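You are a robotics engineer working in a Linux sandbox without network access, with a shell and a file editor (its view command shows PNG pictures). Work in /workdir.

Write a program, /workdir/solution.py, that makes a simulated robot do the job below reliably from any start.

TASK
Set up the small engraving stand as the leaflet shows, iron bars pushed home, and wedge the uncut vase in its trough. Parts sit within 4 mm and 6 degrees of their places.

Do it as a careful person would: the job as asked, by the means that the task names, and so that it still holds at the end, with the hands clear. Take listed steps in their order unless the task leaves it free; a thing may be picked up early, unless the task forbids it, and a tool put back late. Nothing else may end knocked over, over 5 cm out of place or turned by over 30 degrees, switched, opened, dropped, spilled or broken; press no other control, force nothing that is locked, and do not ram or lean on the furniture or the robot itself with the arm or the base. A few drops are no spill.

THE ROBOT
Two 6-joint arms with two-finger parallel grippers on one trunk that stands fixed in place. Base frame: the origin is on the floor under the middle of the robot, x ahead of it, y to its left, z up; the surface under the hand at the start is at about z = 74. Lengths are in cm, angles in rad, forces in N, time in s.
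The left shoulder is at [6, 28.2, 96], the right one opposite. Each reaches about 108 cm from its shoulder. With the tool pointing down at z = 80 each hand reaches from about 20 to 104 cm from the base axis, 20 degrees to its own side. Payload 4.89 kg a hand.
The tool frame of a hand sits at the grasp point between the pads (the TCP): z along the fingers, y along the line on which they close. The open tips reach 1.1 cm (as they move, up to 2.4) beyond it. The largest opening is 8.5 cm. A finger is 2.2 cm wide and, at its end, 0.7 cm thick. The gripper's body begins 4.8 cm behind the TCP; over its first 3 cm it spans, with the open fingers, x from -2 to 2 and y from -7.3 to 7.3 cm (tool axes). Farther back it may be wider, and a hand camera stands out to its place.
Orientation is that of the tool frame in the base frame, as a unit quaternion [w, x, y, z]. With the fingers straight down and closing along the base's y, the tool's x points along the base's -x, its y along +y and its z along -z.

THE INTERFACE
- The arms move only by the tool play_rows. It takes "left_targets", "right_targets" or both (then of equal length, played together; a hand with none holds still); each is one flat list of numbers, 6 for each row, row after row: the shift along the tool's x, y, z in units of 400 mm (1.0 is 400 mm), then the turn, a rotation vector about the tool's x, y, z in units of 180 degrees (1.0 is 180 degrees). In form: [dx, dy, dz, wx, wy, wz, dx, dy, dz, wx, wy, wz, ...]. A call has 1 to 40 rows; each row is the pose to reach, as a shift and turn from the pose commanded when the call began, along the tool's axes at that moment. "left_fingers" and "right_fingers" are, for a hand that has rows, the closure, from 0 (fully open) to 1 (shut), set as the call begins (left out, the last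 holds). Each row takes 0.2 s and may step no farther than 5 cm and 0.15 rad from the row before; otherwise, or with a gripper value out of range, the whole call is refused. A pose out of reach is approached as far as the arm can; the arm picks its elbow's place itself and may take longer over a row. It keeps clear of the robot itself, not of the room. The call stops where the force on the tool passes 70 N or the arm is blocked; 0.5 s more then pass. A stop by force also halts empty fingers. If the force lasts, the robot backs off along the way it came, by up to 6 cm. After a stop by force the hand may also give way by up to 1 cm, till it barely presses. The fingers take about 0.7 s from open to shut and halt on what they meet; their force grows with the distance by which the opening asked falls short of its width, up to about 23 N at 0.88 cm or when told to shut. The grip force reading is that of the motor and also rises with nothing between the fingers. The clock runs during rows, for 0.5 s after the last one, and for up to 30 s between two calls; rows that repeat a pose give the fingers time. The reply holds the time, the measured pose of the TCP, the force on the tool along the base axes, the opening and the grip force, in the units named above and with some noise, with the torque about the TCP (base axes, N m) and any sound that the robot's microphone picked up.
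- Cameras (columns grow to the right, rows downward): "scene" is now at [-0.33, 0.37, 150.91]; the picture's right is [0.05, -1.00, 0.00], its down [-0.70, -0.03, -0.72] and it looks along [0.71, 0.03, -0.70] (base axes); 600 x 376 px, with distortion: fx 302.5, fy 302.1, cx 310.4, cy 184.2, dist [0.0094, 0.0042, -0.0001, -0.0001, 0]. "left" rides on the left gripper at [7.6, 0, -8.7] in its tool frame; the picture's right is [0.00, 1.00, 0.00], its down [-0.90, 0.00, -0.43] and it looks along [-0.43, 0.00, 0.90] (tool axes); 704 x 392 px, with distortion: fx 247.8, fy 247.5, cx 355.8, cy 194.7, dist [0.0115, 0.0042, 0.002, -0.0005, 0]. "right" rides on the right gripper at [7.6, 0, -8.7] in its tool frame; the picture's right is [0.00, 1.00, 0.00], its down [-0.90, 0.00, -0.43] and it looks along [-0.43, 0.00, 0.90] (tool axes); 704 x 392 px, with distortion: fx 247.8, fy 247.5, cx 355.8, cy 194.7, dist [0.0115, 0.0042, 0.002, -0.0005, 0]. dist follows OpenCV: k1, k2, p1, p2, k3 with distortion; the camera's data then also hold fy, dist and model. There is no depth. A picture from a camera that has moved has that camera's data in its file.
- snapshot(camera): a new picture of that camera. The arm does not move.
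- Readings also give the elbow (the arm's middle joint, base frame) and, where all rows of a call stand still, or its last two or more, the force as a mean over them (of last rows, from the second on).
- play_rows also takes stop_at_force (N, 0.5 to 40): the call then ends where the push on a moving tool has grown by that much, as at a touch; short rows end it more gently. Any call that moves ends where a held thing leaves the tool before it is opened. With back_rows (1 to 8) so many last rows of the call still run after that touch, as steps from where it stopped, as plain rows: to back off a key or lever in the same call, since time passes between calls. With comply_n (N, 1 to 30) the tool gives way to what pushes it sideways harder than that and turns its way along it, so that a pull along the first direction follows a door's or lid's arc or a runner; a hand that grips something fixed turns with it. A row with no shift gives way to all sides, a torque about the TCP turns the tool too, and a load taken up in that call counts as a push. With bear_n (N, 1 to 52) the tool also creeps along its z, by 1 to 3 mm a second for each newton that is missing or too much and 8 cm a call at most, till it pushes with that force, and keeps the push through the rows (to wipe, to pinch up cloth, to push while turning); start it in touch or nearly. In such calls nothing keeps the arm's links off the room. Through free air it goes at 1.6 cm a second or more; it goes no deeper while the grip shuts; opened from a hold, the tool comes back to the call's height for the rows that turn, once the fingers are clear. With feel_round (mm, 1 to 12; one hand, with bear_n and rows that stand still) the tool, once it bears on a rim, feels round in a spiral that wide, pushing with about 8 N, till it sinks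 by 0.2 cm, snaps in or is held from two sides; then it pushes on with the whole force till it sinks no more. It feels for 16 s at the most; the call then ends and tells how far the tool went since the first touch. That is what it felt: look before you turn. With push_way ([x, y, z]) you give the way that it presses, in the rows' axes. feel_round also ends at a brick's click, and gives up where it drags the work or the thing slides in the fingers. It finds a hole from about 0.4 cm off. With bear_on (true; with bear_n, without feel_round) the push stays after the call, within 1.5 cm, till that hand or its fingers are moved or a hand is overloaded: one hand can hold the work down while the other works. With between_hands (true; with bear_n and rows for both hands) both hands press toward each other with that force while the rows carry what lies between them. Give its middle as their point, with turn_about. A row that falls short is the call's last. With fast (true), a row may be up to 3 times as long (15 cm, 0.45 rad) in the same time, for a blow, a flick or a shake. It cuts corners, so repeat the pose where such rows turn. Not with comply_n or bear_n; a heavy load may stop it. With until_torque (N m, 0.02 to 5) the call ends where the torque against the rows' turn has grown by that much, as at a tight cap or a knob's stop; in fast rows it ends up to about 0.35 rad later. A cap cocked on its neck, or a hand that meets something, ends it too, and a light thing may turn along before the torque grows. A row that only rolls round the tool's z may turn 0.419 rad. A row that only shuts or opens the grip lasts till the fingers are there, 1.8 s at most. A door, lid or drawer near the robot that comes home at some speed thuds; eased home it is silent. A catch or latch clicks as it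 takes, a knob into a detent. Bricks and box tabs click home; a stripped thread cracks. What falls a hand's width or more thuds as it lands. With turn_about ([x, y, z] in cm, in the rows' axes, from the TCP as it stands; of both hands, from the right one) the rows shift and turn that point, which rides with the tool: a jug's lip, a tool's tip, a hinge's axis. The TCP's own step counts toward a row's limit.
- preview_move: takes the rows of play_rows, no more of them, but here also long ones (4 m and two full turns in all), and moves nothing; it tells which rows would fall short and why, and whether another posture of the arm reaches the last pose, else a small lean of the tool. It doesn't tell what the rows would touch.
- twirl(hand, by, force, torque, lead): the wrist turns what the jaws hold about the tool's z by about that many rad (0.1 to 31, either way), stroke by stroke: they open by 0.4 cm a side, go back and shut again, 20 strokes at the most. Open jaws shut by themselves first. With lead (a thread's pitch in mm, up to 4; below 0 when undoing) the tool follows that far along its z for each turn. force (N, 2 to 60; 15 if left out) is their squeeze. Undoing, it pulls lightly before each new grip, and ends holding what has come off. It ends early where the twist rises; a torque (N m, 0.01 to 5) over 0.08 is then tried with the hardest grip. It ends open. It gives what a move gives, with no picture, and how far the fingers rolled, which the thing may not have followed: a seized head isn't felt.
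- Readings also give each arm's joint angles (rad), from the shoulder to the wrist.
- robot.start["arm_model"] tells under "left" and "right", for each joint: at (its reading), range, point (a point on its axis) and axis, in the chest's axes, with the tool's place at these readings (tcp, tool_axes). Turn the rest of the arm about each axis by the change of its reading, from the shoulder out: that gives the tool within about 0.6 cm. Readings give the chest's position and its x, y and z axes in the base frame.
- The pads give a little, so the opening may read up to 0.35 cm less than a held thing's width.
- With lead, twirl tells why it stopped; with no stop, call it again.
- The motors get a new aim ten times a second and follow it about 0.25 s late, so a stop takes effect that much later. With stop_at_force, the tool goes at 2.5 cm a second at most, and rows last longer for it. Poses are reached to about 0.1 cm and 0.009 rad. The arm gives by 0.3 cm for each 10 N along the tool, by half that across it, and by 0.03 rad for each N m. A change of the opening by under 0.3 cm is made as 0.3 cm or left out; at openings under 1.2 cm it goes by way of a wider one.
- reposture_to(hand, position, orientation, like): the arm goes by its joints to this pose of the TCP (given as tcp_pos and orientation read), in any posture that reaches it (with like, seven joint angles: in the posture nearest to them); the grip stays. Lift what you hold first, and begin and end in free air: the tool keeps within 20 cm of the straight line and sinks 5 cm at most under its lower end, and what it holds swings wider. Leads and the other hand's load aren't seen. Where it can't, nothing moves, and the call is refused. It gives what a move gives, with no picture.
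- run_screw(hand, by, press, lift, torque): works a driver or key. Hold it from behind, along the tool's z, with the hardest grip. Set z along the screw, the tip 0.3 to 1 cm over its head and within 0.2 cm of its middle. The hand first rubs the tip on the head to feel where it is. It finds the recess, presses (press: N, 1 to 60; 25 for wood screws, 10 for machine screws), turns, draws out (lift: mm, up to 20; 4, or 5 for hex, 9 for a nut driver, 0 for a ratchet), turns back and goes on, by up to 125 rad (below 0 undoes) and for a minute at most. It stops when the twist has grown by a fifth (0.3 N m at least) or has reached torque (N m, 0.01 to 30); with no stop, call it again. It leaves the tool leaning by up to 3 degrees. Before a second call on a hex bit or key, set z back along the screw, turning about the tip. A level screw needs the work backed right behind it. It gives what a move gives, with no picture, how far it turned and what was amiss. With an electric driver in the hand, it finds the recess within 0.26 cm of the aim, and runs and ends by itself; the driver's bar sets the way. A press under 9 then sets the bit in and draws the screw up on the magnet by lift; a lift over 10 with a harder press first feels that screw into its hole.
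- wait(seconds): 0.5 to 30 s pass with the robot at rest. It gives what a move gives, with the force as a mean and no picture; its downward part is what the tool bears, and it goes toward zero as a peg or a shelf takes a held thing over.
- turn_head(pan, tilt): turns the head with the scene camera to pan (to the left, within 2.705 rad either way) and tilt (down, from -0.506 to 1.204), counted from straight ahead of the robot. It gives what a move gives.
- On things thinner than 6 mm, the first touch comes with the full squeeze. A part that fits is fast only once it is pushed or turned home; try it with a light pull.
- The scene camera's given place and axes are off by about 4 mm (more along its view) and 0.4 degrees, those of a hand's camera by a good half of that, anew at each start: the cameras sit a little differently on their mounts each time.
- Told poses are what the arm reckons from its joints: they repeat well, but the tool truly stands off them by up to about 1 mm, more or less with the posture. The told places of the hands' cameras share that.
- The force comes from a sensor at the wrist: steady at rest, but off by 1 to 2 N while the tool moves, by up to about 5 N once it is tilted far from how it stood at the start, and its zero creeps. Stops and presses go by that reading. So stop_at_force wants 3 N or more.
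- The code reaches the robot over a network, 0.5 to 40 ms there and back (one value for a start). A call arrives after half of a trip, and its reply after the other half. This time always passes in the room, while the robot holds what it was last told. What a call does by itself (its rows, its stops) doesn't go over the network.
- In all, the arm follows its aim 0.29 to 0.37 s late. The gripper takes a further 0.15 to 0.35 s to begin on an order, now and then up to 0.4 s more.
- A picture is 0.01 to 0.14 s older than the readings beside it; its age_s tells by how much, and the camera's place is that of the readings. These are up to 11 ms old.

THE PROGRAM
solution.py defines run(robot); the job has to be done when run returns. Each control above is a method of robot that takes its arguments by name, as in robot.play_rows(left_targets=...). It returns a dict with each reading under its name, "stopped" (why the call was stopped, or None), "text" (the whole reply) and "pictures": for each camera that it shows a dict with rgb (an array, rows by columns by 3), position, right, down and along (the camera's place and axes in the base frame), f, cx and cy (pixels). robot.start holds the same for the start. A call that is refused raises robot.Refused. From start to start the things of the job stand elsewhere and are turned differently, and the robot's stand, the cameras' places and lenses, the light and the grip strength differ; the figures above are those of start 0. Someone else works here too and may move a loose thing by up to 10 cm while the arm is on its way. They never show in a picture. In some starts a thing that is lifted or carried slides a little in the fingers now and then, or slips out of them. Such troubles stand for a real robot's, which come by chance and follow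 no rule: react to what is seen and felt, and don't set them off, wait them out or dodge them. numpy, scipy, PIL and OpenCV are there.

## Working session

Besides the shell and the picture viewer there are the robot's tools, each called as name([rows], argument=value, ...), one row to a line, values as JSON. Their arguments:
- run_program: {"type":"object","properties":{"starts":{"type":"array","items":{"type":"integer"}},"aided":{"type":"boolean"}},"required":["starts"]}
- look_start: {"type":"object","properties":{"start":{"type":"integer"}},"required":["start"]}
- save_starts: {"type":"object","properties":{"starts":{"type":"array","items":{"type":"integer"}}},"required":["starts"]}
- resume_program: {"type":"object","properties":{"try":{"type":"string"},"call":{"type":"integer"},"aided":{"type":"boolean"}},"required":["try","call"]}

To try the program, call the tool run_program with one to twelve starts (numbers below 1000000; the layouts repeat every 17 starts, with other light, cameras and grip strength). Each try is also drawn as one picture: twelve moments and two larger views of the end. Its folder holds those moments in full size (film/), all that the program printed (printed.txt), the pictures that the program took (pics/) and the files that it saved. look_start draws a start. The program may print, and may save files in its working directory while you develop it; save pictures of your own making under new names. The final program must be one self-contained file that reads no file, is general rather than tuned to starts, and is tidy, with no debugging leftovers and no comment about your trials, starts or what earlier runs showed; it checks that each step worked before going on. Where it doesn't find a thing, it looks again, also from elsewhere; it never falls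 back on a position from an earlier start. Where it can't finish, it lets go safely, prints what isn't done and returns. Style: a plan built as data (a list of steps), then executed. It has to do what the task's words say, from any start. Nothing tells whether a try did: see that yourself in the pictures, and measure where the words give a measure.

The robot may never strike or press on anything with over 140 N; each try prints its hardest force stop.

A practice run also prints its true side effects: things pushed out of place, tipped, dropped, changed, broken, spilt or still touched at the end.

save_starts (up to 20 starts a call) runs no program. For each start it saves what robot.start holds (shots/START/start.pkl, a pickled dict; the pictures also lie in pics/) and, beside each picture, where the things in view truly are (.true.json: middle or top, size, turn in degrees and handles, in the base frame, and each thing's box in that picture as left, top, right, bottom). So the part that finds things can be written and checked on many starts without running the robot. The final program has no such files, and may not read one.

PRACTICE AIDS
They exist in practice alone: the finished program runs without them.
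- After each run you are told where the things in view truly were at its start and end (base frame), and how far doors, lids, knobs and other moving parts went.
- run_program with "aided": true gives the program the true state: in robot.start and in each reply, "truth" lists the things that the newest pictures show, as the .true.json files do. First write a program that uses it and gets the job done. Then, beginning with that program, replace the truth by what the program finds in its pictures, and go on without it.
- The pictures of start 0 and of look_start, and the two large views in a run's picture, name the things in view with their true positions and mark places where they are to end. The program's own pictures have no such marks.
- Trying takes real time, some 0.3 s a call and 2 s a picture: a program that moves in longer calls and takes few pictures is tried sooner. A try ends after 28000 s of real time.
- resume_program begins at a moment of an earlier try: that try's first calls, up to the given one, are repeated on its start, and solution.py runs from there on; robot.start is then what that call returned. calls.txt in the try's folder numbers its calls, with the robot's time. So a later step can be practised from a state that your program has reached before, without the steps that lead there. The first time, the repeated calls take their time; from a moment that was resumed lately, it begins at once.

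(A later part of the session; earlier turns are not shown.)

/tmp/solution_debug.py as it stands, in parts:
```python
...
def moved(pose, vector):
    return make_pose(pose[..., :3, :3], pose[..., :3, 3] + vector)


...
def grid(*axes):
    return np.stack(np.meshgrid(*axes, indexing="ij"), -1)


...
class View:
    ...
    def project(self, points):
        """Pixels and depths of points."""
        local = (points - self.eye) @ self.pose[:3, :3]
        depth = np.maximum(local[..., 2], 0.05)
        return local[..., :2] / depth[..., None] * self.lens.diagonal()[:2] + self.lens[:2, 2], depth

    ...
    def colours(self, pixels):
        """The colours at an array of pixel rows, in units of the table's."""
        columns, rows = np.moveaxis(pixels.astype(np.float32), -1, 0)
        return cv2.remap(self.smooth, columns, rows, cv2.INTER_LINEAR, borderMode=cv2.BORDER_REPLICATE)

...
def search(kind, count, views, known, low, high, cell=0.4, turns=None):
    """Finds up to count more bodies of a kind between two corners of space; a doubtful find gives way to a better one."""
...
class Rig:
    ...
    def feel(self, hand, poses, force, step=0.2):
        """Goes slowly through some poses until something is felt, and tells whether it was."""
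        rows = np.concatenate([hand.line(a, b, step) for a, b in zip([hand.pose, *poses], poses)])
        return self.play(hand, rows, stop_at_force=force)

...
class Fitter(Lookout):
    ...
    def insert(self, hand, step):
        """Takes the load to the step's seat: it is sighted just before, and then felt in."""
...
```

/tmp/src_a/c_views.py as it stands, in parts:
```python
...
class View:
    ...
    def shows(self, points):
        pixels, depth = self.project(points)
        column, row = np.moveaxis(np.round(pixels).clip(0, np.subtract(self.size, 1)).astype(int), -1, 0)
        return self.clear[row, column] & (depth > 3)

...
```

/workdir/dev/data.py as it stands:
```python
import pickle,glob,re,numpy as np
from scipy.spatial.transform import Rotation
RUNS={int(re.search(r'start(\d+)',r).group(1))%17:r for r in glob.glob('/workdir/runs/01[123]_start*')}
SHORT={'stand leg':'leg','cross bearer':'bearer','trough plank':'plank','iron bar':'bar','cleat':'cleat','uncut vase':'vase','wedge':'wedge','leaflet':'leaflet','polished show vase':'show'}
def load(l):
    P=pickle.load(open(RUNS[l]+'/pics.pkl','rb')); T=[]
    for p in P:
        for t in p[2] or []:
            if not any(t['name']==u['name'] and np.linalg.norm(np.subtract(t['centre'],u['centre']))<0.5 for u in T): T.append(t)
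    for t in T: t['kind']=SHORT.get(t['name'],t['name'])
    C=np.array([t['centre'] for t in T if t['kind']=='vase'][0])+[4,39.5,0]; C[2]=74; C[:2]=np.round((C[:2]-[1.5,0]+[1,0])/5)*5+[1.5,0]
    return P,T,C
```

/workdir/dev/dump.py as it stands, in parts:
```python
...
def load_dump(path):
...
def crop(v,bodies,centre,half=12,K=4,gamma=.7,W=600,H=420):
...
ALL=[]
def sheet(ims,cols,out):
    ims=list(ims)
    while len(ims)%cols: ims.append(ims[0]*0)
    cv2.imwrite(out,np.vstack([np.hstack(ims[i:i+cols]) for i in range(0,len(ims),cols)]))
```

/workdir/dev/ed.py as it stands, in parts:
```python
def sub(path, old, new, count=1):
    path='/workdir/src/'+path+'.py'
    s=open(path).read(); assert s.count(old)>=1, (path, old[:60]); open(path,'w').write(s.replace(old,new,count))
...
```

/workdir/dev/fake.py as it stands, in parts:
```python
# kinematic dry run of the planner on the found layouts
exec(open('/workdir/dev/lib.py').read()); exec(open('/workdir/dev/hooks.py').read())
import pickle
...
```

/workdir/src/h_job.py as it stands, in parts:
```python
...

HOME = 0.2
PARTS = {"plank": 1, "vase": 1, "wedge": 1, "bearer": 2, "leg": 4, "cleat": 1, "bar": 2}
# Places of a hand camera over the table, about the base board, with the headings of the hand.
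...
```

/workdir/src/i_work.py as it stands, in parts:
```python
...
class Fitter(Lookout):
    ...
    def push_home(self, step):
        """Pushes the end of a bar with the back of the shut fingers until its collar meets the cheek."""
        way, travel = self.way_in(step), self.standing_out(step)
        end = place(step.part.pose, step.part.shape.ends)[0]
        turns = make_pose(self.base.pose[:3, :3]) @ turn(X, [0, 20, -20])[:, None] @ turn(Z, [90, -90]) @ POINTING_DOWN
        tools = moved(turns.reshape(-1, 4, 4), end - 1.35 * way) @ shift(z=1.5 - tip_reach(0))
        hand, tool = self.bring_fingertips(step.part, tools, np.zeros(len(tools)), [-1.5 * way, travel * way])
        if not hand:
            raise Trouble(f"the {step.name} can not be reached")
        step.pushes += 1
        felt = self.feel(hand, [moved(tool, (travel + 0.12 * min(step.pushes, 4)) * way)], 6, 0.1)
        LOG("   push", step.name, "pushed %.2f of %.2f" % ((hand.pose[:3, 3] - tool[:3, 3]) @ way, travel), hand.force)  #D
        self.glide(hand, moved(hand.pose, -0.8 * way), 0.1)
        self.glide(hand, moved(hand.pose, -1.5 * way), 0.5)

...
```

```bash
cd /workdir
cat > /tmp/e.py <<'E'
import sys;sys.path.insert(0,'/workdir/dev')
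from ed import *
sub('i_work','''        """Pushes the end of a bar with the back of the shut fingers until its collar meets the cheek."""''','''        """Pushes the end of a bar with the back of the shut fingers until its collar is at the cheek, without racking the stand."""''')
sub('i_work','''        step.pushes += 1
        felt = self.feel(hand, [moved(tool, (travel + 0.12 * min(step.pushes, 4)) * way)], 6, 0.1)
''','''        self.feel(hand, [moved(tool, (travel + 0.07 * min(step.pushes, 6)) * way)], 6, 0.1)
        step.pushes += 1
''')
sub('h_job','HOME = 0.2\n','HOME = 0.22\n')
E
cat dev/ed.py; python /tmp/e.py; dev/lg.sh 018_start62 200 | grep -n "DROP\|TROUBLE\|survey\|FLIP" | cut -c1-220; grep -n "v bar" runs/018_start62/log.txt | tail -12 | cut -c1-260; cat src/c_views.py | sed -n 1,135p
```

```text
def sub(path, old, new, count=1):
    path='/workdir/src/'+path+'.py'
    s=open(path).read(); assert s.count(old)>=1, (path, old[:60]); open(path,'w').write(s.replace(old,new,count))
def between(path, a, b, new):
    path='/workdir/src/'+path+'.py'
    s=open(path).read(); i=s.index(a); j=s.index(b,i) if b else len(s); open(path,'w').write(s[:i]+new+s[j:])
1:[16 68|41] survey 15 base [66.46 -5.07 73.99] [('plank', 'err[0.03 -0.12 0.03]'), ('vase', 'err[-0.06 -0.19 -0.06]'), ('wedge', 'err[-0.01 -0.1 0.01]'), ('bearer', 'err[-0.02 0.05 -0.01]'), ('bearer',
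74:[50 450|156] DROP bearer [-8.35 6.69 17.66] gap 0.0 3.19 stopped in row 8 (left hand): the held thing left the tool; the commanded pose is now the measured one
75:[50 450|156] TROUBLE Dropped('the bearer slipped out of the fingers') 
91:[65 515|184] survey 15 base [66.46 -5.07 73.97] [('plank', 'err[0.04 -0.14 0.]'), ('vase', 'err[-0.05 -0.2 -0.07]'), ('wedge', 'err[0 -0.11 0.]'), ('bearer', 'err[-0.03 0.01 0.]'), ('cleat', 'err[-0.0
97:[66 560|203] DROP bearer [13.31 23.5 12.24] gap 0.0 3.19 stopped in row 5 (left hand): the held thing left the tool; the commanded pose is now the measured one
98:[66 560|203] TROUBLE Dropped('the bearer slipped out of the fingers') 
113:[81 622|232] survey 15 base [66.48 -5.06 73.96] [('plank', 'err[0.03 -0.13 0.]'), ('vase', 'err[-0.02 -0.17 -0.03]'), ('wedge', 'err[-0.01 -0.08 0.]'), ('cleat', 'err[-0.03 -0.05 0.]'), ('bar', 'err[-
143:[103 810|343] survey 15 base [66.48 -5.07 73.96] [('plank', 'err[0.04 -0.13 0.]'), ('vase', 'err[-0.03 -0.18 -0.1]'), ('wedge', 'err[-0.01 -0.1 0.]'), ('cleat', 'err[-0.02 -0.06 0.]'), ('bar', 'err[-0
188:[137 1111|449] survey 15 base [66.47 -5.06 73.95] [('vase', 'err[-0.07 -0.21 -0.06]'), ('wedge', 'err[-0.01 -0.11 0.]'), ('cleat', 'err[-0.03 -0.08 0.]'), ('bar', 'err[-0.04 0.06 0.05]')]
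202:[144 1177|452] FLIPPED bar
203:[144 1177|452] TROUBLE Moved('the left bar did not stay in its place') 
211:[159 1241|477] survey 15 base [66.48 -5.06 73.95] [('vase', 'err[-0.01 -0.2 -0.05]'), ('wedge', 'err[-0.01 -0.07 0.]'), ('cleat', 'err[-0.01 -0.06 0.]')]
220:[174 1350|496] survey 15 base [66.48 -5.06 73.96] [('vase', 'err[-0.04 -0.19 -0.11]'), ('wedge', 'err[-0.01 -0.09 0.]'), ('cleat', 'err[-0.02 -0.06 0.]')]
221:[174 1350|498] TROUBLE Moved('no bar is to be seen') 
229:[189 1431|516] survey 15 base [66.48 -5.07 73.96] [('vase', 'err[-0.07 -0.22 -0.07]'), ('wedge', 'err[-0.01 -0.11 0.]'), ('cleat', 'err[-0.04 -0.08 0.]')]
230:[189 1431|517] TROUBLE Moved('no bar is to be seen') 
238:[204 1505|537] survey 15 base [66.49 -5.06 73.96] [('vase', 'err[-0.03 -0.2 -0.05]'), ('wedge', 'err[-0.01 -0.07 0.]'), ('cleat', 'err[-0.02 -0.05 0.]')]
239:[204 1505|538] TROUBLE Moved('no bar is to be seen') 
247:[219 1586|557] survey 15 base [66.48 -5.07 73.96] [('vase', 'err[-0.04 -0.22 -0.13]'), ('wedge', 'err[-0.01 -0.09 0.]'), ('cleat', 'err[-0.01 -0.07 0.]')]
248:[219 1586|559] TROUBLE Moved('no bar is to be seen') 
256:[234 1666|576] survey 15 base [66.48 -5.07 73.96] [('vase', 'err[-0.06 -0.22 -0.1]'), ('wedge', 'err[0 -0.1 0.]'), ('cleat', 'err[-0.04 -0.08 0.]')]
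257:[234 1666|578] TROUBLE Moved('no bar is to be seen') 
265:[249 1739|597] survey 15 base [66.49 -5.07 73.96] [('vase', 'err[-0.01 -0.21 -0.05]'), ('wedge', 'err[-0.01 -0.08 0.]'), ('cleat', 'err[-0.01 -0.05 0.]')]
266:[249 1739|599] TROUBLE Moved('no bar is to be seen') 
274:[264 1820|618] survey 15 base [66.48 -5.07 73.96] [('vase', 'err[-0.04 -0.21 -0.11]'), ('wedge', 'err[-0.01 -0.1 0.]'), ('cleat', 'err[-0.01 -0.07 0.]')]
275:[264 1820|619] TROUBLE Moved('no bar is to be seen') 
283:[279 1900|637] survey 15 base [66.48 -5.07 73.96] [('vase', 'err[-0.06 -0.21 -0.08]'), ('wedge', 'err[-0.01 -0.11 0.]'), ('cleat', 'err[-0.04 -0.07 0.]')]
284:[279 1900|638] TROUBLE Moved('no bar is to be seen') 
292:[294 1974|659] survey 15 base [66.49 -5.07 73.96] [('vase', 'err[-0.01 -0.2 -0.06]'), ('wedge', 'err[-0.01 -0.07 0.]'), ('cleat', 'err[-0.01 -0.06 0.]')]
293:[294 1974|660] TROUBLE Moved('no bar is to be seen') 
469:[294 1974|644]       v bar [[-0.04, 0.57, 0.23, 0.46], [-0.03, 0.56, 0.19, 0.45], [-0.06, 0.56, 0.2, 0.45], [-0.02, 0.57, 0.18, 0.45], [-0.08, 0.54, 0.21, 0.4], [-0.1, 0.52, 0.19, 0.4]] [ 53.29 -57.72  74.65]
470:[294 1974|645]       v bar [[-0.01, 0.57, 0.2, 0.4], [-0.03, 0.55, 0.21, 0.42], [-0.02, 0.55, 0.16, 0.36], [-0.04, 0.54, 0.19, 0.35], [-0.01, 0.58, 0.19, 0.42], [-0.27, 0.4, 0.06, 0.32]] [ 55.67 -53.1   74.82]
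471:[294 1974|646]       v bar [[-0.17, 0.44, 0.07, 0.33], [-0.17, 0.43, 0.08, 0.32], [-0.12, 0.43, 0.08, 0.31], [-0.27, 0.4, 0.07, 0.31], [-0.18, 0.41, 0.05, 0.31], [-0.2, 0.43, 0.07, 0.3]] [ 60.55 -50.87  74.03]
472:[294 1974|647]       v bar [[-0.22, 0.4, 0.08, 0.31], [-0.25, 0.39, 0.1, 0.31], [-0.21, 0.39, 0.09, 0.3], [-0.2, 0.39, 0.06, 0.29], [-0.26, 0.38, 0.07, 0.29], [-0.26, 0.38, 0.09, 0.29]] [ 71.74 -29.24  74.78]
473:[294 1974|648]       v bar [[-0.04, 0.57, 0.24, 0.46], [-0.05, 0.55, 0.19, 0.45], [-0.02, 0.57, 0.19, 0.44], [-0.06, 0.55, 0.2, 0.45], [-0.11, 0.51, 0.19, 0.38], [-0.07, 0.55, 0.22, 0.42]] [ 53.46 -57.19  74.76]
474:[294 1974|649]       v bar [[-0.03, 0.55, 0.21, 0.41], [-0.01, 0.57, 0.19, 0.41], [-0.01, 0.57, 0.17, 0.37], [-0.04, 0.54, 0.18, 0.36], [-0.27, 0.4, 0.06, 0.32], [-0.26, 0.4, 0.08, 0.31]] [ 55.58 -53.51  74.67]
475:[294 1974|649]       v bar [[-0.13, 0.48, 0.17, 0.36], [-0.13, 0.5, 0.17, 0.36], [-0.15, 0.44, 0.15, 0.28]] [ 51.32 -60.64  75.14]
476:[294 1974|650]       v bar [[-0.2, 0.43, 0.07, 0.33], [-0.19, 0.43, 0.07, 0.32], [-0.14, 0.43, 0.07, 0.31], [-0.13, 0.43, 0.08, 0.31], [-0.18, 0.41, 0.06, 0.31], [-0.23, 0.41, 0.06, 0.3]] [ 60.87 -50.77  74.3 ]
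477:[294 1974|653]       v bar [[-0.01, 0.57, 0.18, 0.45], [-0.06, 0.55, 0.2, 0.45], [-0.03, 0.56, 0.19, 0.41], [-0.04, 0.57, 0.24, 0.44], [-0.03, 0.55, 0.2, 0.38], [-0.06, 0.55, 0.19, 0.45]] [ 53.45 -57.13  74.77]
478:[294 1974|654]       v bar [[-0.08, 0.55, 0.21, 0.41], [-0.13, 0.51, 0.19, 0.4], [-0.07, 0.55, 0.2, 0.44], [-0.11, 0.51, 0.18, 0.38], [-0.13, 0.48, 0.17, 0.32], [-0.13, 0.48, 0.17, 0.34]] [ 52.32 -59.04  74.89]
479:[294 1974|655]       v bar [[-0.23, 0.4, 0.08, 0.31], [-0.21, 0.39, 0.09, 0.31], [-0.23, 0.39, 0.08, 0.31], [-0.2, 0.39, 0.1, 0.28], [-0.22, 0.39, 0.06, 0.29], [-0.21, 0.39, 0.1, 0.26]] [ 67.3  -28.87  75.94]
480:[294 1974|656]       v bar [[-0.03, 0.54, 0.16, 0.32], [-0.29, 0.39, 0.07, 0.3], [-0.27, 0.4, 0.07, 0.31], [-0.13, 0.43, 0.07, 0.31], [-0.11, 0.41, 0.06, 0.26], [-0.26, 0.4, 0.08, 0.28]] [ 57.33 -50.85  74.7 ]


# ---------------------------------------------------------------- pictures

CONTRAST = np.array([[1 / 3, 1 / 3, 1 / 3], [3, -3, 0], [1, 1, -2]], np.float32)

# Mean and spread of log brightness, log red/green and log green/blue, all relative to the table.
MATERIALS = {
    "table": ((0.0, 0.0, 0.0), (0.3, 0.011, 0.016)),
    "shade": ((-0.8, -0.003, 0.012), (0.4, 0.018, 0.028)),
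    "white": ((0.38, 0.028, -0.015), (0.13, 0.013, 0.028)),
    "beige": ((-0.25, 0.078, 0.055), (0.4, 0.014, 0.024)),
    "iron": ((-0.45, 0.038, 0.005), (0.28, 0.013, 0.02)),
    "walnut": ((-0.6, 0.175, 0.15), (0.38, 0.024, 0.036)),
    "pine": ((-0.05, 0.2, 0.25), (0.3, 0.025, 0.035)),
    "red": ((-0.45, 0.44, 0.15), (0.35, 0.07, 0.07)),
    "gold": ((-0.5, 0.17, 0.48), (0.45, 0.07, 0.13)),
    "black": ((-1.25, 0.03, 0.08), (0.25, 0.06, 0.07)),
}
MATERIAL = {name: index for index, name in enumerate(MATERIALS)}
OTHER_COLOURS = 0.3
# What else a material may look like, by gloss, grain, print or shadow.
MAY_LOOK_LIKE = {
    "table": {"shade": 1, "white": 0.7, "black": 0.4, "iron": 0.15},
    "white": {"beige": 0.6, "walnut": 0.5, "pine": 0.5, "iron": 0.4, "black": 0.4, "red": 0.4, "table": 0.1},
    "beige": {"black": 0.5, "iron": 0.3, "walnut": 0.1},
    "iron": {"white": 0.5, "black": 0.4, "beige": 0.1, "shade": 0.5},
    "walnut": {"pine": 0.55, "black": 0.5, "gold": 0.4, "other": 0.4},
    "pine": {"walnut": 0.55, "gold": 0.5, "other": 0.4},
    "red": {"walnut": 0.1, "black": 0.1},
    "gold": {"pine": 0.6, "other": 0.5, "walnut": 0.4, "white": 0.3, "black": 0.2},
    "black": {"iron": 0.7, "other": 0.7, "gold": 0.4, "white": 0.5, "beige": 0.4, "walnut": 0.4, "pine": 0.3, "shade": 0.3},
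}
LIKENESS = np.array([[1 if look == name else MAY_LOOK_LIKE.get(name, {}).get(look, 0) for look in [*MATERIALS, "other"]]
                     for name in MATERIALS], np.float32)


def materials_of(colours):
    """The chance of each material, and last of anything else, for colours given in units of the table's."""
    red, green, blue = np.moveaxis(np.log(colours + 0.1), -1, 0)
    features = (red + green + blue) / 3, red - green, green - blue
    odds = []
    for means, spreads in MATERIALS.values():
        distance = sum(((f - mean) / spread) ** 2 for f, mean, spread in zip(features, means, spreads))
        odds.append(((1 + distance / 7) ** 5 * float(16 * np.prod(spreads))) ** -1)
    odds = np.stack(odds + [np.full_like(red, OTHER_COLOURS)], -1)
    return odds / odds.sum(-1, keepdims=True)


def camera_pose(picture):
    axes = np.array([picture[key] for key in ("right", "down", "along")], float).T
    return make_pose(Rotation.from_matrix(axes).as_matrix(), picture["position"])


class Camera:
    """What has been learnt about a camera: how it truly sits on its mount, and the colour it gives the table."""

    def __init__(self, name):
        self.name, self.mount, self.white = name, np.eye(4), None


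class View:
    """A picture freed of lens distortion, with its camera's pose and the pixels that the robot leaves clear."""

    def __init__(self, camera, picture, robot_hulls):
        self.camera, self.robot_hulls, self.slip = camera, robot_hulls, np.eye(4)
        self.told = camera_pose(picture)
        self.lens = np.array([[picture["f"], 0, picture["cx"]],
                              [0, picture.get("fy", picture["f"]), picture["cy"]], [0, 0, 1]], float)
        self.size = picture["rgb"].shape[1::-1]
        columns, rows = cv2.initUndistortRectifyMap(self.lens, np.array(picture.get("dist", [0] * 5), float),
                                                    None, self.lens, self.size, cv2.CV_32FC1)
        self.rgb = cv2.remap(np.ascontiguousarray(picture["rgb"]), columns, rows, cv2.INTER_CUBIC,
                             borderMode=cv2.BORDER_REPLICATE)
        self.framed = (columns > 3) & (columns < self.size[0] - 4) & (rows > 3) & (rows < self.size[1] - 4)
        self.refresh()

    def refresh(self):
        self.locate()
        self.clear = self.framed & ~self.cover(self.robot_hulls, 4)

    def locate(self):
        self.pose = self.told @ self.camera.mount @ self.slip
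        self.eye = self.pose[:3, 3]

    def project(self, points):
        """Pixels and depths of points."""
        local = (points - self.eye) @ self.pose[:3, :3]
        depth = np.maximum(local[..., 2], 0.05)
        return local[..., :2] / depth[..., None] * self.lens.diagonal()[:2] + self.lens[:2, 2], depth

    def cover(self, hulls, border=0):
        """The pixels covered by some convex point sets."""
        mask = np.zeros(self.size[::-1], np.uint8)
        for points in hulls:
            pixels, depth = self.project(points)
            if depth.max() > 1:
                hull = cv2.convexHull(np.round(8 * pixels.clip(-3e4, 3e4)).astype(np.int32))
                cv2.fillConvexPoly(mask, hull, 1, shift=3)
        return cv2.dilate(mask, np.ones((2 * border + 1,) * 2, np.uint8)) > 0

    def shows(self, points):
        pixels, depth = self.project(points)
        column, row = np.moveaxis(np.round(pixels).clip(0, np.subtract(self.size, 1)).astype(int), -1, 0)
        return self.clear[row, column] & (depth > 3)

    def table_colours(self):
        """The pixels at a spread of points on the table."""
        points = grid(np.arange(58, 96, 1.5), np.arange(-56, 56, 1.5), [TABLE]).reshape(-1, 3)
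        column, row = self.project(points[self.shows(points)])[0].round().astype(int).T
        return self.rgb[row, column]

    def colours(self, pixels):
        """The colours at an array of pixel rows, in units of the table's."""
        columns, rows = np.moveaxis(pixels.astype(np.float32), -1, 0)
        return cv2.remap(self.smooth, columns, rows, cv2.INTER_LINEAR, borderMode=cv2.BORDER_REPLICATE)

    @cached_property
    def smooth(self):
        return cv2.GaussianBlur(self.rgb / self.camera.white, (0, 0), 0.7)

    @cached_property
    def evidence(self):
        """How well each pixel suits each material, from 0 to 255."""
        return (materials_of(self.smooth) @ (255 * LIKENESS.T)).astype(np.uint8)

    def suits(self, material, where=np.s_[:]):
        """How well pixels suit the materials that a rendering gives them."""
        return np.take_along_axis(self.evidence[where], material[where][..., None], -1)[..., 0] / np.float32(255)

    def render(self, bodies):
        """The depth of the nearest of the bodies at each pixel, and its material."""
        depth, material = np.full(self.size[::-1], 1e3, np.float32), np.zeros(self.size[::-1], np.uint8)
        for body in bodies:
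            solid, local = body.shape.solid, inverse(body.pose) @ self.pose
```

```bash
cd /workdir && sed -n 135,309p src/c_views.py; cat > /tmp/v62.py <<'E'
import sys;sys.path.insert(0,'/workdir/dev')
import dump
from dump import *
D,V,B=load_dump('runs/018_start62/d174_survey.pkl'); dump.ALL[:]=B
c=np.array([53.4,-57.2,74.7])
ims=[crop(v,[],c,half=20) for v in V if v.shows(c[None])[0]]
print(len(ims),[ (v.eye-c).round() for v in V if v.shows(c[None])[0]])
sheet(ims[:6],3,'/tmp/a.png')
E
OMP_NUM_THREADS=1 python /tmp/v62.py
```

```text
            solid, local = body.shape.solid, inverse(body.pose) @ self.pose
            pixels, depths = self.project(body.corners)
            for i, name in enumerate(body.shape.materials):
                (left, top), (right, bottom) = np.clip([pixels[i].min(0), pixels[i].max(0) + 1], 0, self.size).astype(int)
                if left < right and top < bottom and depths[i].max() > 1:
                    planes = (solid.normals[i] @ local[:3, :3] @ np.linalg.inv(self.lens)).astype(np.float32)[..., None, None]
                    rows, columns = np.ogrid[top:bottom, left:right]
                    slopes = planes[:, 0] * columns.astype(np.float32) + (planes[:, 1] * rows.astype(np.float32) + planes[:, 2])
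                    meets = (solid.offsets[i] - solid.normals[i] @ local[:3, 3]).astype(np.float32)[:, None, None] / (slopes + 1e-9)
                    enter, leave = np.where(slopes < 0, meets, 0).max(0), np.where(slopes < 0, 1e3, meets).min(0)
                    window = np.s_[top:bottom, left:right]
                    hit = (enter < leave) & (enter < depth[window] + 0.01)
                    depth[window][hit], material[window][hit] = enter[hit], MATERIAL[name]
        return depth, material


def balance(views):
    """Takes the commonest colour on the table as each camera's white."""
    for camera in {view.camera for view in views}:
        logs = np.log(np.concatenate([v.table_colours() for v in views if v.camera is camera]) + 1.0)
        level = logs.mean(1, keepdims=True)
        tints = (logs - level)[level[:, 0] > np.median(level) - 0.3]
        tint = np.median(tints, 0)
        for width in (0.05, 0.03, 0.02, 0.02):
            tint = np.average(tints, 0, np.exp(-0.5 * ((tints - tint) ** 2).sum(1) / width ** 2) + 1e-9)
        plain = np.linalg.norm(logs - level - tint, axis=1) < 0.04
        camera.white = np.exp(tint + np.median(level[plain])).astype(np.float32)


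# ---------------------------------------------------------------- fitting shapes to edges


@dataclass(eq=False)
class Body:
    """A thing in the room. Its state is fixed, loose, held or seated."""
    kind: str
    pose: np.ndarray
    state: str = "loose"

    @property
    def shape(self):
        return SHAPES[self.kind]

    @property
    def corners(self):
        return place(self.pose, self.shape.solid.corners)

    @property
    def position(self):
        return self.pose[:3, 3]


def solid_of(bodies):
    return Solid(np.concatenate([np.zeros((0, 8, 3))] + [body.corners for body in bodies]))


class Edges:
    """A body's outline in one view, with the picture's edge strength on a short line across each of its points."""

    def __init__(self, body, view, others, reach):
        points, tangents, across, contour = body.shape.outline(place(inverse(body.pose), view.eye[None])[0])
        points, tangents, across = place(body.pose, points), tangents @ body.pose[:3, :3].T, across @ body.pose[:3, :3].T
        seen = view.shows(points)
        seen[seen] = ~others.hides(points[seen] + 0.5 * unit(view.eye - points[seen]), view.eye)
        self.body, self.view, self.points, self.contour = body, view, points[seen], contour[seen]
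        self.count = len(self.points)
        if not self.count:
            return
        pixels, depth = view.project(self.points)
        along = view.project(self.points + 0.15 * tangents[seen])[0] - pixels
        normal = unit(along)[:, ::-1] * (1, -1)
        normal *= np.sign(dot(normal, view.project(self.points + 0.15 * across[seen])[0] - pixels))[:, None]
        self.slope = np.stack([dot(normal, view.project(self.points + 0.01 * axis)[0] - pixels) / 0.01
                               for axis in (X, Y, Z)], 1)
        self.reach = int(np.clip(reach * view.lens[0, 0] / depth.mean(), 3, 45))
        steps = np.arange(-self.reach - 2, self.reach + 3)[:, None] * normal[:, None]
        lines = np.concatenate([(pixels + side * along)[:, None] + steps for side in (-1, 0, 1)])
        colours = view.colours(lines).reshape(3, self.count, -1, 3).mean(0)
        tones = colours @ CONTRAST.T
        level = (tones[:, 2:, 0] + tones[:, :-2, 0]) / 2
        self.strength = np.linalg.norm(tones[:, 2:] - tones[:, :-2], axis=2) / (level + 0.3)
        self.offsets = np.arange(-self.reach - 1, self.reach + 2)
        own = materials_of(colours) @ LIKENESS[[MATERIAL[name] for name in body.shape.materials]].max(0)
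        own = np.pad(ndimage.uniform_filter1d(own, 2, axis=1), ((0, 0), (1, 2)), "edge")
        inner, outer = own[:, :-5], own[:, 5:]
        self.fitting = np.where(self.contour[:, None], 0.1 + inner * (0.9 - 0.5 * outer), 0.1 + 0.4 * np.minimum(inner, outer))

    def motion(self, centre):
        """Pixels by which each point moves across its edge for a step about a centre."""
        return np.c_[self.slope, np.cross(self.points - centre, self.slope)]

    def match(self, expected, width):
        """The offset of the likeliest edge near the expected one for each point, and how much to trust it."""
        before, here, after = self.strength[:, :-2], self.strength[:, 1:-1], self.strength[:, 2:]
        peak = (here > before) & (here >= after)
        offsets = self.offsets[1:-1] + 0.5 * (before - after) / np.minimum(before - 2 * here + after, -1e-6) * peak
        trust = peak * self.fitting[:, 1:-1] * here ** 2 / (here ** 2 + 0.1 ** 2)
        likely = trust * np.sqrt(here) / (1 + ((offsets - expected[:, None]) / width) ** 2) ** 2
        best = np.arange(self.count), likely.argmax(1)
        found = offsets[best]
        return found, trust[best] / (1 + ((found - expected) / width) ** 2) ** 2

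    def score(self, shifts):
        """How well the outline lies on edges of the picture, for a stack of shifts of its points."""
        merit = self.fitting * self.strength / (self.strength + 0.25)
        merit = np.pad(merit, ((0, 0), (1, 1)), constant_values=0.3 * merit.mean())
        index = np.clip(np.round(shifts).astype(int) + self.reach + 2, 0, merit.shape[1] - 1)
        return merit[np.arange(self.count), index].sum(-1)


def freedom(across=1.0, up=1.0, tilt=10.0, yaw=10.0):
    """A basis of the steps that a body is expected to make, in cm and degrees."""
    return np.diag([across, across, up, *np.radians([tilt, tilt, yaw])])


def gather(body, views, bodies, reach):
    others = solid_of([b for b in bodies if b is not body])
    return [edges for edges in (Edges(body, view, others, reach) for view in views) if edges.count > 3]


def snap(body, basis, views, bodies):
    """Moves a body within its freedom to where its outline best meets the edges, however far they lie."""
    reach = 2 * (np.abs(basis[:3]).sum(1).max() + 0.5 * body.shape.radius * np.abs(basis[3:]).sum(1).max())
    found = gather(body, views, bodies, reach)
    if found:
        motions, count = [edges.motion(body.position) @ basis for edges in found], sum(edges.count for edges in found)
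        step, _ = climb(lambda steps: sum(edges.score(steps @ motion.T) for edges, motion in zip(found, motions))
                        / count - 0.003 * (steps ** 2).sum(1), basis.shape[1])
        body.pose = nudged(body.pose, basis @ step)


def adjust(freedoms, views, bodies, widths=(2.0, 1.2, 0.8), calibrate=False, slack=0.03):
    """Moves bodies within their freedoms, the views a little and perhaps the cameras' mounts, till edges agree."""
    starts = {body: body.pose for body in freedoms}
    cameras = list({view.camera: None for view in views}) if calibrate else []
    things = list(freedoms) + views + cameras
    slot = {thing: slice(6 * i, 6 * i + 6) for i, thing in enumerate(things)}
    bases = {**freedoms, **{view: freedom(slack, slack, 1.3 * slack, 1.3 * slack) for view in views},
             **{camera: freedom(0.25, 0.25, 0.25, 0.25) for camera in cameras}}
    state = np.zeros(6 * len(things))
    for thing, offset in [(view, view.slip) for view in views] + [(camera, camera.mount) for camera in cameras]:
        state[slot[thing]] = np.linalg.solve(bases[thing], difference(offset, np.eye(4)))
    for width in widths:
        terms = []
        for edges in (e for body in freedoms for e in gather(body, views, bodies, 0.35 * width)):
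            body, view = edges.body, edges.view
            own = -(edges.motion(view.eye).reshape(-1, 2, 3) @ view.pose[:3, :3]).reshape(-1, 6)
            movers = [(body, edges.motion(body.position)), (view, own)] + [(view.camera, own)] * calibrate
            terms.append((edges, np.r_[tuple(slot[thing] for thing, _ in movers)],
                          np.hstack([motion @ bases[thing] for thing, motion in movers])))
        step = np.zeros_like(state)
        for _ in range(4):
            normal, pull = np.eye(len(state)), -state.copy()
            for edges, index, motion in terms:
                found, trust = edges.match(motion @ step[index], width)
                weighted = motion.T * trust / 1.2 ** 2
                normal[np.ix_(index, index)] += weighted @ motion
                pull[index] += weighted @ found
            step = np.linalg.solve(normal, pull)
        state += step
        for body in freedoms:
            body.pose = nudged(starts[body], bases[body] @ state[slot[body]])
        for camera in cameras:
            camera.mount = nudged(np.eye(4), bases[camera] @ state[slot[camera]])
        for view in views:
            view.slip = nudged(np.eye(4), bases[view] @ state[slot[view]])
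            view.locate()


def agreement(body, views, bodies):
    """The share of the body's visible outline that lies on fitting edges, and how many points that outline has."""
    found = gather(body, views, bodies, 0.3)
    trust = sum(edges.match(np.zeros(edges.count), 1.5)[1].sum() for edges in found)
    count = sum(edges.count for edges in found)
    return trust / max(count, 1), count
4 [array([-7., 10., 39.]), array([-7., 31., 39.]), array([-7., 52., 40.]), array([ 5., 46., 40.])]
```

View /tmp/a.png

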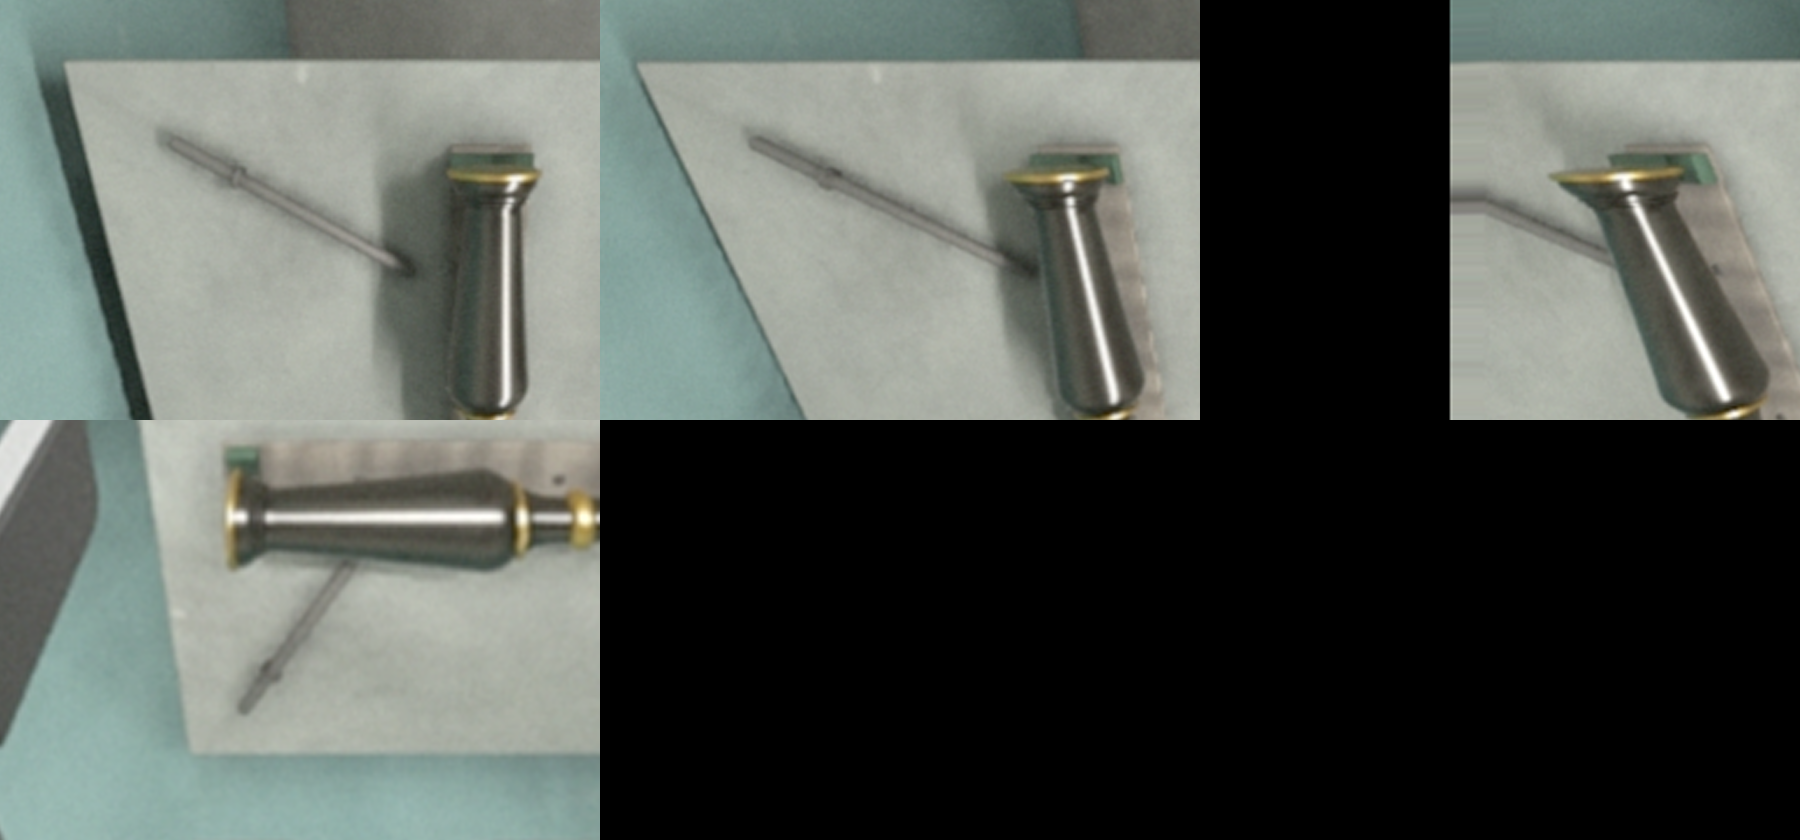

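```bash
cd /workdir && cat > /tmp/m62.py <<'E'
import sys;sys.path.insert(0,'/workdir/dev')
import dump
from dump import *
np.set_printoptions(precision=3,suppress=True,linewidth=200)
def feat(c):
    r,g,b=np.log(c+.1).T; return np.c_[(r+g+b)/3,r-g,g-b]
for f in ('runs/018_start62/d174_survey.pkl',):
    D,V,B=load_dump(f); C=B[0].position
    t=[t for t in D['truth'] or [] if 'iron' in t['name']]; print(t)
    for v in V:
        row=[]
        for y in range(-60,61,12):
            P=grid(np.arange(-20,25,1.),np.arange(y-4,y+4,1.),[0]).reshape(-1,3)+C; P=P[v.shows(P)]
            if len(P)>60:
                F=feat(v.colours(v.project(P)[0][None])[0]); F=F[(abs(F[:,1])<.05)&(F[:,0]>-.3)]
                row.append('%5.2f/%3d/%3d'%(np.median(F[:,0]),1000*np.median(F[:,1]),1000*np.median(F[:,2])) if len(F)>30 else ' '*13)
            else: row.append(' '*13)
        print(v.camera.name[0],' '.join(row))
    bar=search('bar',1,V,B,C+(-23,-62,-.4),C+(36,62,13))
    print(bar)
E
cat dev/lib.py | head -20; OMP_NUM_THREADS=1 python /tmp/m62.py; grep -h "iron bar" runs/018_start62/*.txt | head -3
```

```text
import sys,glob,time;sys.path.insert(0,'/workdir/dev')
for _f in sorted(glob.glob('/workdir/src/[a-y]_*.py')): exec(compile(open(_f).read(),_f,'exec'))
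from data import load,RUNS
from rect import tile
np.set_printoptions(suppress=True,precision=2,linewidth=200)
def tp(r,h):
    q=r[h+'_orientation']; return make_pose(Rotation.from_quat([*q[1:],q[0]]).as_matrix(),r[h+'_tcp_pos'])
BALL=unit(np.array([p for p in itertools.product((-1,0,1),repeat=3) if any(p)],float))*1.08
def mkview(c,p,r,A):
    hulls=[]
    for h in('left','right'):
        T=tp(r,h); hulls+=list(place(T,np.array(finger_blocks(r[h+'_finger_gap'])+PALM)))
        if h!=c:
            B=np.r_[np.c_[place(T,HAND_BALLS[:,:3]),HAND_BALLS[:,3]],A[h].balls(np.delete(r[h+'_joint angles'],2))]
            hulls+=[b[:3]+b[3]*BALL for b in B]
    return View(A['cams'][c],p,hulls)
def views(l):
    P,T,C=load(l); A={h:Arm(h,P[0][3]) for h in('left','right')}
    A['cams']={c:Camera(c) for c in('left','right','scene')}
    V=[mkview(c,p,r,A) for c,p,t,r in P]; balance(V)
[{'name': 'iron bar', 'centre': [64.4, 3.4, 88.8], 'size': [1.6, 17.5, 1.6], 'yaw': -90.0, 'tilt': 0, 'foot_top_z': [88.0, 89.6]}, {'name': 'iron bar', 'centre': [53.5, -57.1, 74.7], 'size': [1.6, 17.5, 1.6], 'yaw': -30.0, 'tilt': 1, 'foot_top_z': [73.7, 75.7]}]
l                                           -0.21/ -9/  6               -0.23/ -1/ 23 -0.01/  0/  2  0.07/  2/  1  0.15/ -1/ -2  0.22/ -3/ -4  0.26/ -2/ -7
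l                                                                       -0.20/  0/ 12 -0.05/  2/  1  0.03/  3/  1  0.09/ -1/ -1  0.16/ -3/ -5  0.21/ -2/ -4
l                             -0.20/-15/ 18 -0.24/-13/ 10 -0.07/ -2/  4  0.04/  2/  2  0.10/  4/ -2  0.15/  3/  0  0.20/ -1/ -2  0.27/ -3/ -6  0.31/ -2/ -3
l               -0.23/-16/ 20 -0.18/ -7/ 17               -0.23/ -4/ 15 -0.04/  1/  8  0.07/  1/  0  0.08/  3/  0  0.15/ -1/ -2  0.23/ -3/ -7  0.26/ -1/ -8
l                                                                       -0.02/  1/  5  0.08/  1/  0  0.08/  3/  0  0.16/  0/ -4  0.22/ -2/ -6  0.25/ -2/ -8
l                                                                        0.03/  0/  3  0.07/  1/  0  0.09/  2/  0  0.15/  0/ -2  0.20/ -2/ -3              
l -0.28/-25/ 14 -0.23/-16/ 19 -0.22/-15/ 19 -0.17/-12/  8 -0.08/ -2/  5  0.02/  1/  3  0.05/  2/ -1  0.08/  3/  0  0.16/  0/ -4  0.19/ -2/ -5              
r -0.07/-16/  6 -0.06/-10/  7 -0.01/ -5/  3 -0.10/-10/  7 -0.05/ -2/  2  0.03/  0/  7  0.17/  0/  2                                                        
r -0.10/-16/  7 -0.06/-10/  8  0.01/ -7/  5 -0.04/ -9/  1  0.01/ -1/  0  0.10/  0/  0  0.17/  3/ -2                                                        
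r -0.17/-19/ 14 -0.07/ -9/ 10  0.03/ -6/  6 -0.03/ -9/  2  0.04/ -2/  2  0.13/  1/  1  0.19/  3/ -1  0.22/  4/  2  0.26/  0/ -2                            
r -0.10/-15/  7 -0.09/ -9/  7 -0.03/ -5/  5 -0.10/ -9/  6 -0.08/  0/  5  0.02/  0/  9  0.17/  0/  1  0.19/  3/ -2  0.23/  2/ -2  0.27/  2/ -7              
r -0.10/-17/ 10 -0.09/-11/ 11 -0.01/ -6/  7 -0.14/-10/ 17 -0.06/ -1/  8  0.05/  0/ 11  0.21/  0/  2  0.23/  2/  0  0.30/  0/ -8  0.34/  0/-16  0.36/  1/-17
r -0.10/-18/ 15 -0.04/ -9/  8  0.02/ -5/  5 -0.05/ -9/  9 -0.01/ -1/  5  0.09/  1/  7                                                                      
r                             -0.02/ -6/  6 -0.08/-10/  7 -0.01/ -1/  2  0.11/  1/  2  0.20/  0/  0  0.21/  1/  1                                          
r               -0.12/-13/ 10 -0.06/ -4/  7 -0.13/-11/ 15 -0.00/ -2/  2  0.10/  1/  3  0.20/  2/ -1  0.22/  5/  3  0.28/  0/ -2  0.34/  0/-12  0.38/  1/-14Traceback (most recent call last):
  File "/tmp/m62.py", line 19, in <module>
    bar=search('bar',1,V,B,C+(-23,-62,-.4),C+(36,62,13))
  File "/workdir/src/e_finding.py", line 216, in search
    VLOG(kind, [np.round([t[0] / area, *t[2:5]], 2).tolist() for t in dict.fromkeys(trials)], body.position)  #D
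    ^^^^
NameError: name 'VLOG' is not defined
```

```bash
cd /workdir && cp -r src /tmp/src_018 && grep -n "balance\|\.white" src/*.py dev/*.py | cut -c1-150; cat dev/t_find.py | head -50; sed -n 20,40p dev/lib.py; cat dev/state.py
```

```text
src/c_views.py:59:        self.name, self.mount, self.white = name, np.eye(4), None
src/c_views.py:120:        return cv2.GaussianBlur(self.rgb / self.camera.white, (0, 0), 0.7)
src/c_views.py:151:def balance(views):
src/c_views.py:161:        camera.white = np.exp(tint + np.median(level[plain])).astype(np.float32)
src/h_job.py:121:            balance(views)
src/h_job.py:129:        balance(views)
dev/dump.py:7:        c=cams.setdefault(d['name'],Camera(d['name'])); c.mount,c.white=d['mount'],d['white']
dev/hooks.py:29:      views=[dict(name=v.camera.name,mount=v.camera.mount,white=v.camera.white,told=v.told,lens=v.lens,png=cv2.imencode('.png',v.rgb)[
dev/lib.py:20:    V=[mkview(c,p,r,A) for c,p,t,r in P]; balance(V)
exec(open('/workdir/dev/lib.py').read())
import pickle
VERB='-v' in sys.argv
def VLOG(*a):
    if VERB or a[0]=='flip': print('    ',*a,end='\n' if VERB else '')
for l in [int(a) for a in sys.argv[1:] if a[0]!='-'] or range(17):
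    V,T,C=views(l); t0=time.time(); S=V[3]; V=V[4:]
    base,=search('base',1,[S],[],(40,-40,TABLE),(100,30,TABLE+4),0.6,resting_turns(SHAPES['base'],(-30,30))) or [None]
    print(l,'base',base and base.position-C, 't %.1f'%(time.time()-t0))
    base.state='fixed'; snap(base,freedom(.7,0,0,2),V,[]); 
    adjust({base:freedom(1,0.02,0.02,2)},V,[base],(4,3,2,1.2),True)
    for v in V: v.refresh()
    B=[base]+[Body(k,base.pose,'fixed') for k in FIXTURES]
    c=base.position;Q=[]
    B+=search('leaflet',1,V,B,c+(5,-45,-1),c+(50,45,29),1.0,resting_turns(SHAPES['leaflet'],(-30,30)))
    for k,n in(('plank',1),('vase',1),('wedge',1),('bearer',2),('leg',4),('cleat',1),('bar',2)):
        bd=[v.render(B) for v in V]; F=search(k,n,V,B,c+(-23,-60,-.4),c+(34,60,13)); B+=F
        Q.append(k+' '+' '.join('%.2f/%.2f'%(coverage(b,V,bd)[0],agreement(b,V,B)[0]) for b in F))
    t1=time.time()-t0
    adjust({b:freedom(.5,0.02,0.05,5) if b is base or settle(b,B) else freedom(.5,.5,5,5) for b in B if b.kind in('base','leg','bearer','cleat','plank','wedge')},V,B,(1.2,.8),True)
    print('  ',*Q, 'plank up %.0f'%[b for b in B if b.kind=='plank'][0].pose[2,2]);out=[];worst=0
    for t in T:
        if t['kind'] in('show','leaflet'): continue
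        cand=[b for b in B if b.kind==t['kind']]
        if not cand: out.append('MISS '+t['kind']); continue
        cen=lambda b:b.position+([0,0,13.3] if b.kind=='leaflet' else 0)
        b=min(cand,key=lambda b:np.linalg.norm(cen(b)-t['centre'])); d=cen(b)-t['centre']
        if np.abs(d).max()>0.16: out.append('%s %s'%(t['kind'],d))
    w=[b for b in B if b.kind=='wedge']
    print('   t %.0f base'%t1,base.position-C,'wedge down',w and -w[0].pose[2,:3],out)
    pickle.dump([(b.kind,b.pose) for b in B],open(f'/tmp/found{l}.pkl','wb'))
    if VERB: cv2.imwrite('/workdir/pics/a.png',tile([draw(V[i],[(b.kind,b.pose) for b in B],2)[::-1,::-1][100:600,250:1150] for i in (2,3,5,8,10,12)]))
    V=[mkview(c,p,r,A) for c,p,t,r in P]; balance(V)
    return V,T,C
def draw(v,bodies,K=2,gamma=.7,box=None):
    im=cv2.resize((255*(v.rgb[:,:,::-1]/255.)**gamma).astype(np.uint8),None,fx=K,fy=K,interpolation=cv2.INTER_CUBIC)
    m=cv2.resize(v.clear.astype(np.uint8),None,fx=K,fy=K,interpolation=0)==0; im[m]=im[m]//2+np.uint8([60,0,0])
    for k,T in bodies:
        p,t,a,c=SHAPES[k].outline(place(inverse(T),v.eye[None])[0]); u,d=v.project(place(T,p))
        for x,cc in zip(((u+.5)*K-.5).clip(-9,9999),c): cv2.circle(im,np.round(x).astype(int).tolist(),1 if K>2 else 0,(0,255,255) if cc else (255,255,0),-1)
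    return im
def truthbodies(T,C):
    B=[(k,shift(*C)) for k in('base','leg rack','small rack','tray','cradle')]
    for t in T:
        k=t['kind']
        if k in('leg','bearer','plank','cleat') and t['tilt']==0: 
            dy={'bearer':90 if 0 else 0}.get(k,0); B.append((k,shift(*t['centre'])@turn(Z,t['yaw']+dy)))
        if k=='vase': B.append((k,shift(*t['centre'])@turn(Y,90)))
        if k=='leaflet': B.append((k,shift(*t['centre'][:2],74)@turn(Z,t['yaw']+90)))
        if k=='wedge': B.append((k,shift(*t['centre'])@turn(Z,t['yaw']+180)@turn(Y,-90)))
        if k=='bar': B.append((k,shift(*t['centre'])@turn(Z,t['yaw'])@turn(X,-90)))
    return B
# a Fitter on a fake robot in the state of a dump
import sys;sys.path.insert(0,'/workdir/dev')
_a=sys.argv; sys.argv=['x']; __name__='st'
exec(open('/workdir/dev/fake.py').read()); sys.argv=_a
def state(path):
    D=pickle.load(open(path,'rb')); P,T,C=load(0)
    robot=Fake(P[0][3]|{'pictures':{c:p for c,p,_,_ in P[:3]}}); robot.w=0
    plan=make_plan(); f=Fitter(robot,plan); f.look=lambda c:None
    f.bodies=[Body(*b) for b in D['bodies']]; f.base=f.bodies[0]
    for h,(n,pose,gap,grip,load_) in zip(f.hands,D['hands']):
        robot.r[n+'_tcp_pos']=pose[:3,3]; robot.r[n+'_orientation']=np.roll(Rotation.from_matrix(pose[:3,:3]).as_quat(),1)
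        robot.r[n+'_joint angles']=np.insert(h.joints(pose),2,0); robot.r[n+'_finger_gap']=gap; robot.r.setdefault(n+'_wrist_torque',[0]*3)
        if load_: h.load,h.grip,h.width=f.bodies[load_],grip,gap
        h.read(robot.r)
    for s in plan:
        for b in f.bodies:
            if b.state=='seated' and b.kind==s.kind and apart(b.pose,f.base.pose@s.seat)[0]<2: s.part=b
    return f
```

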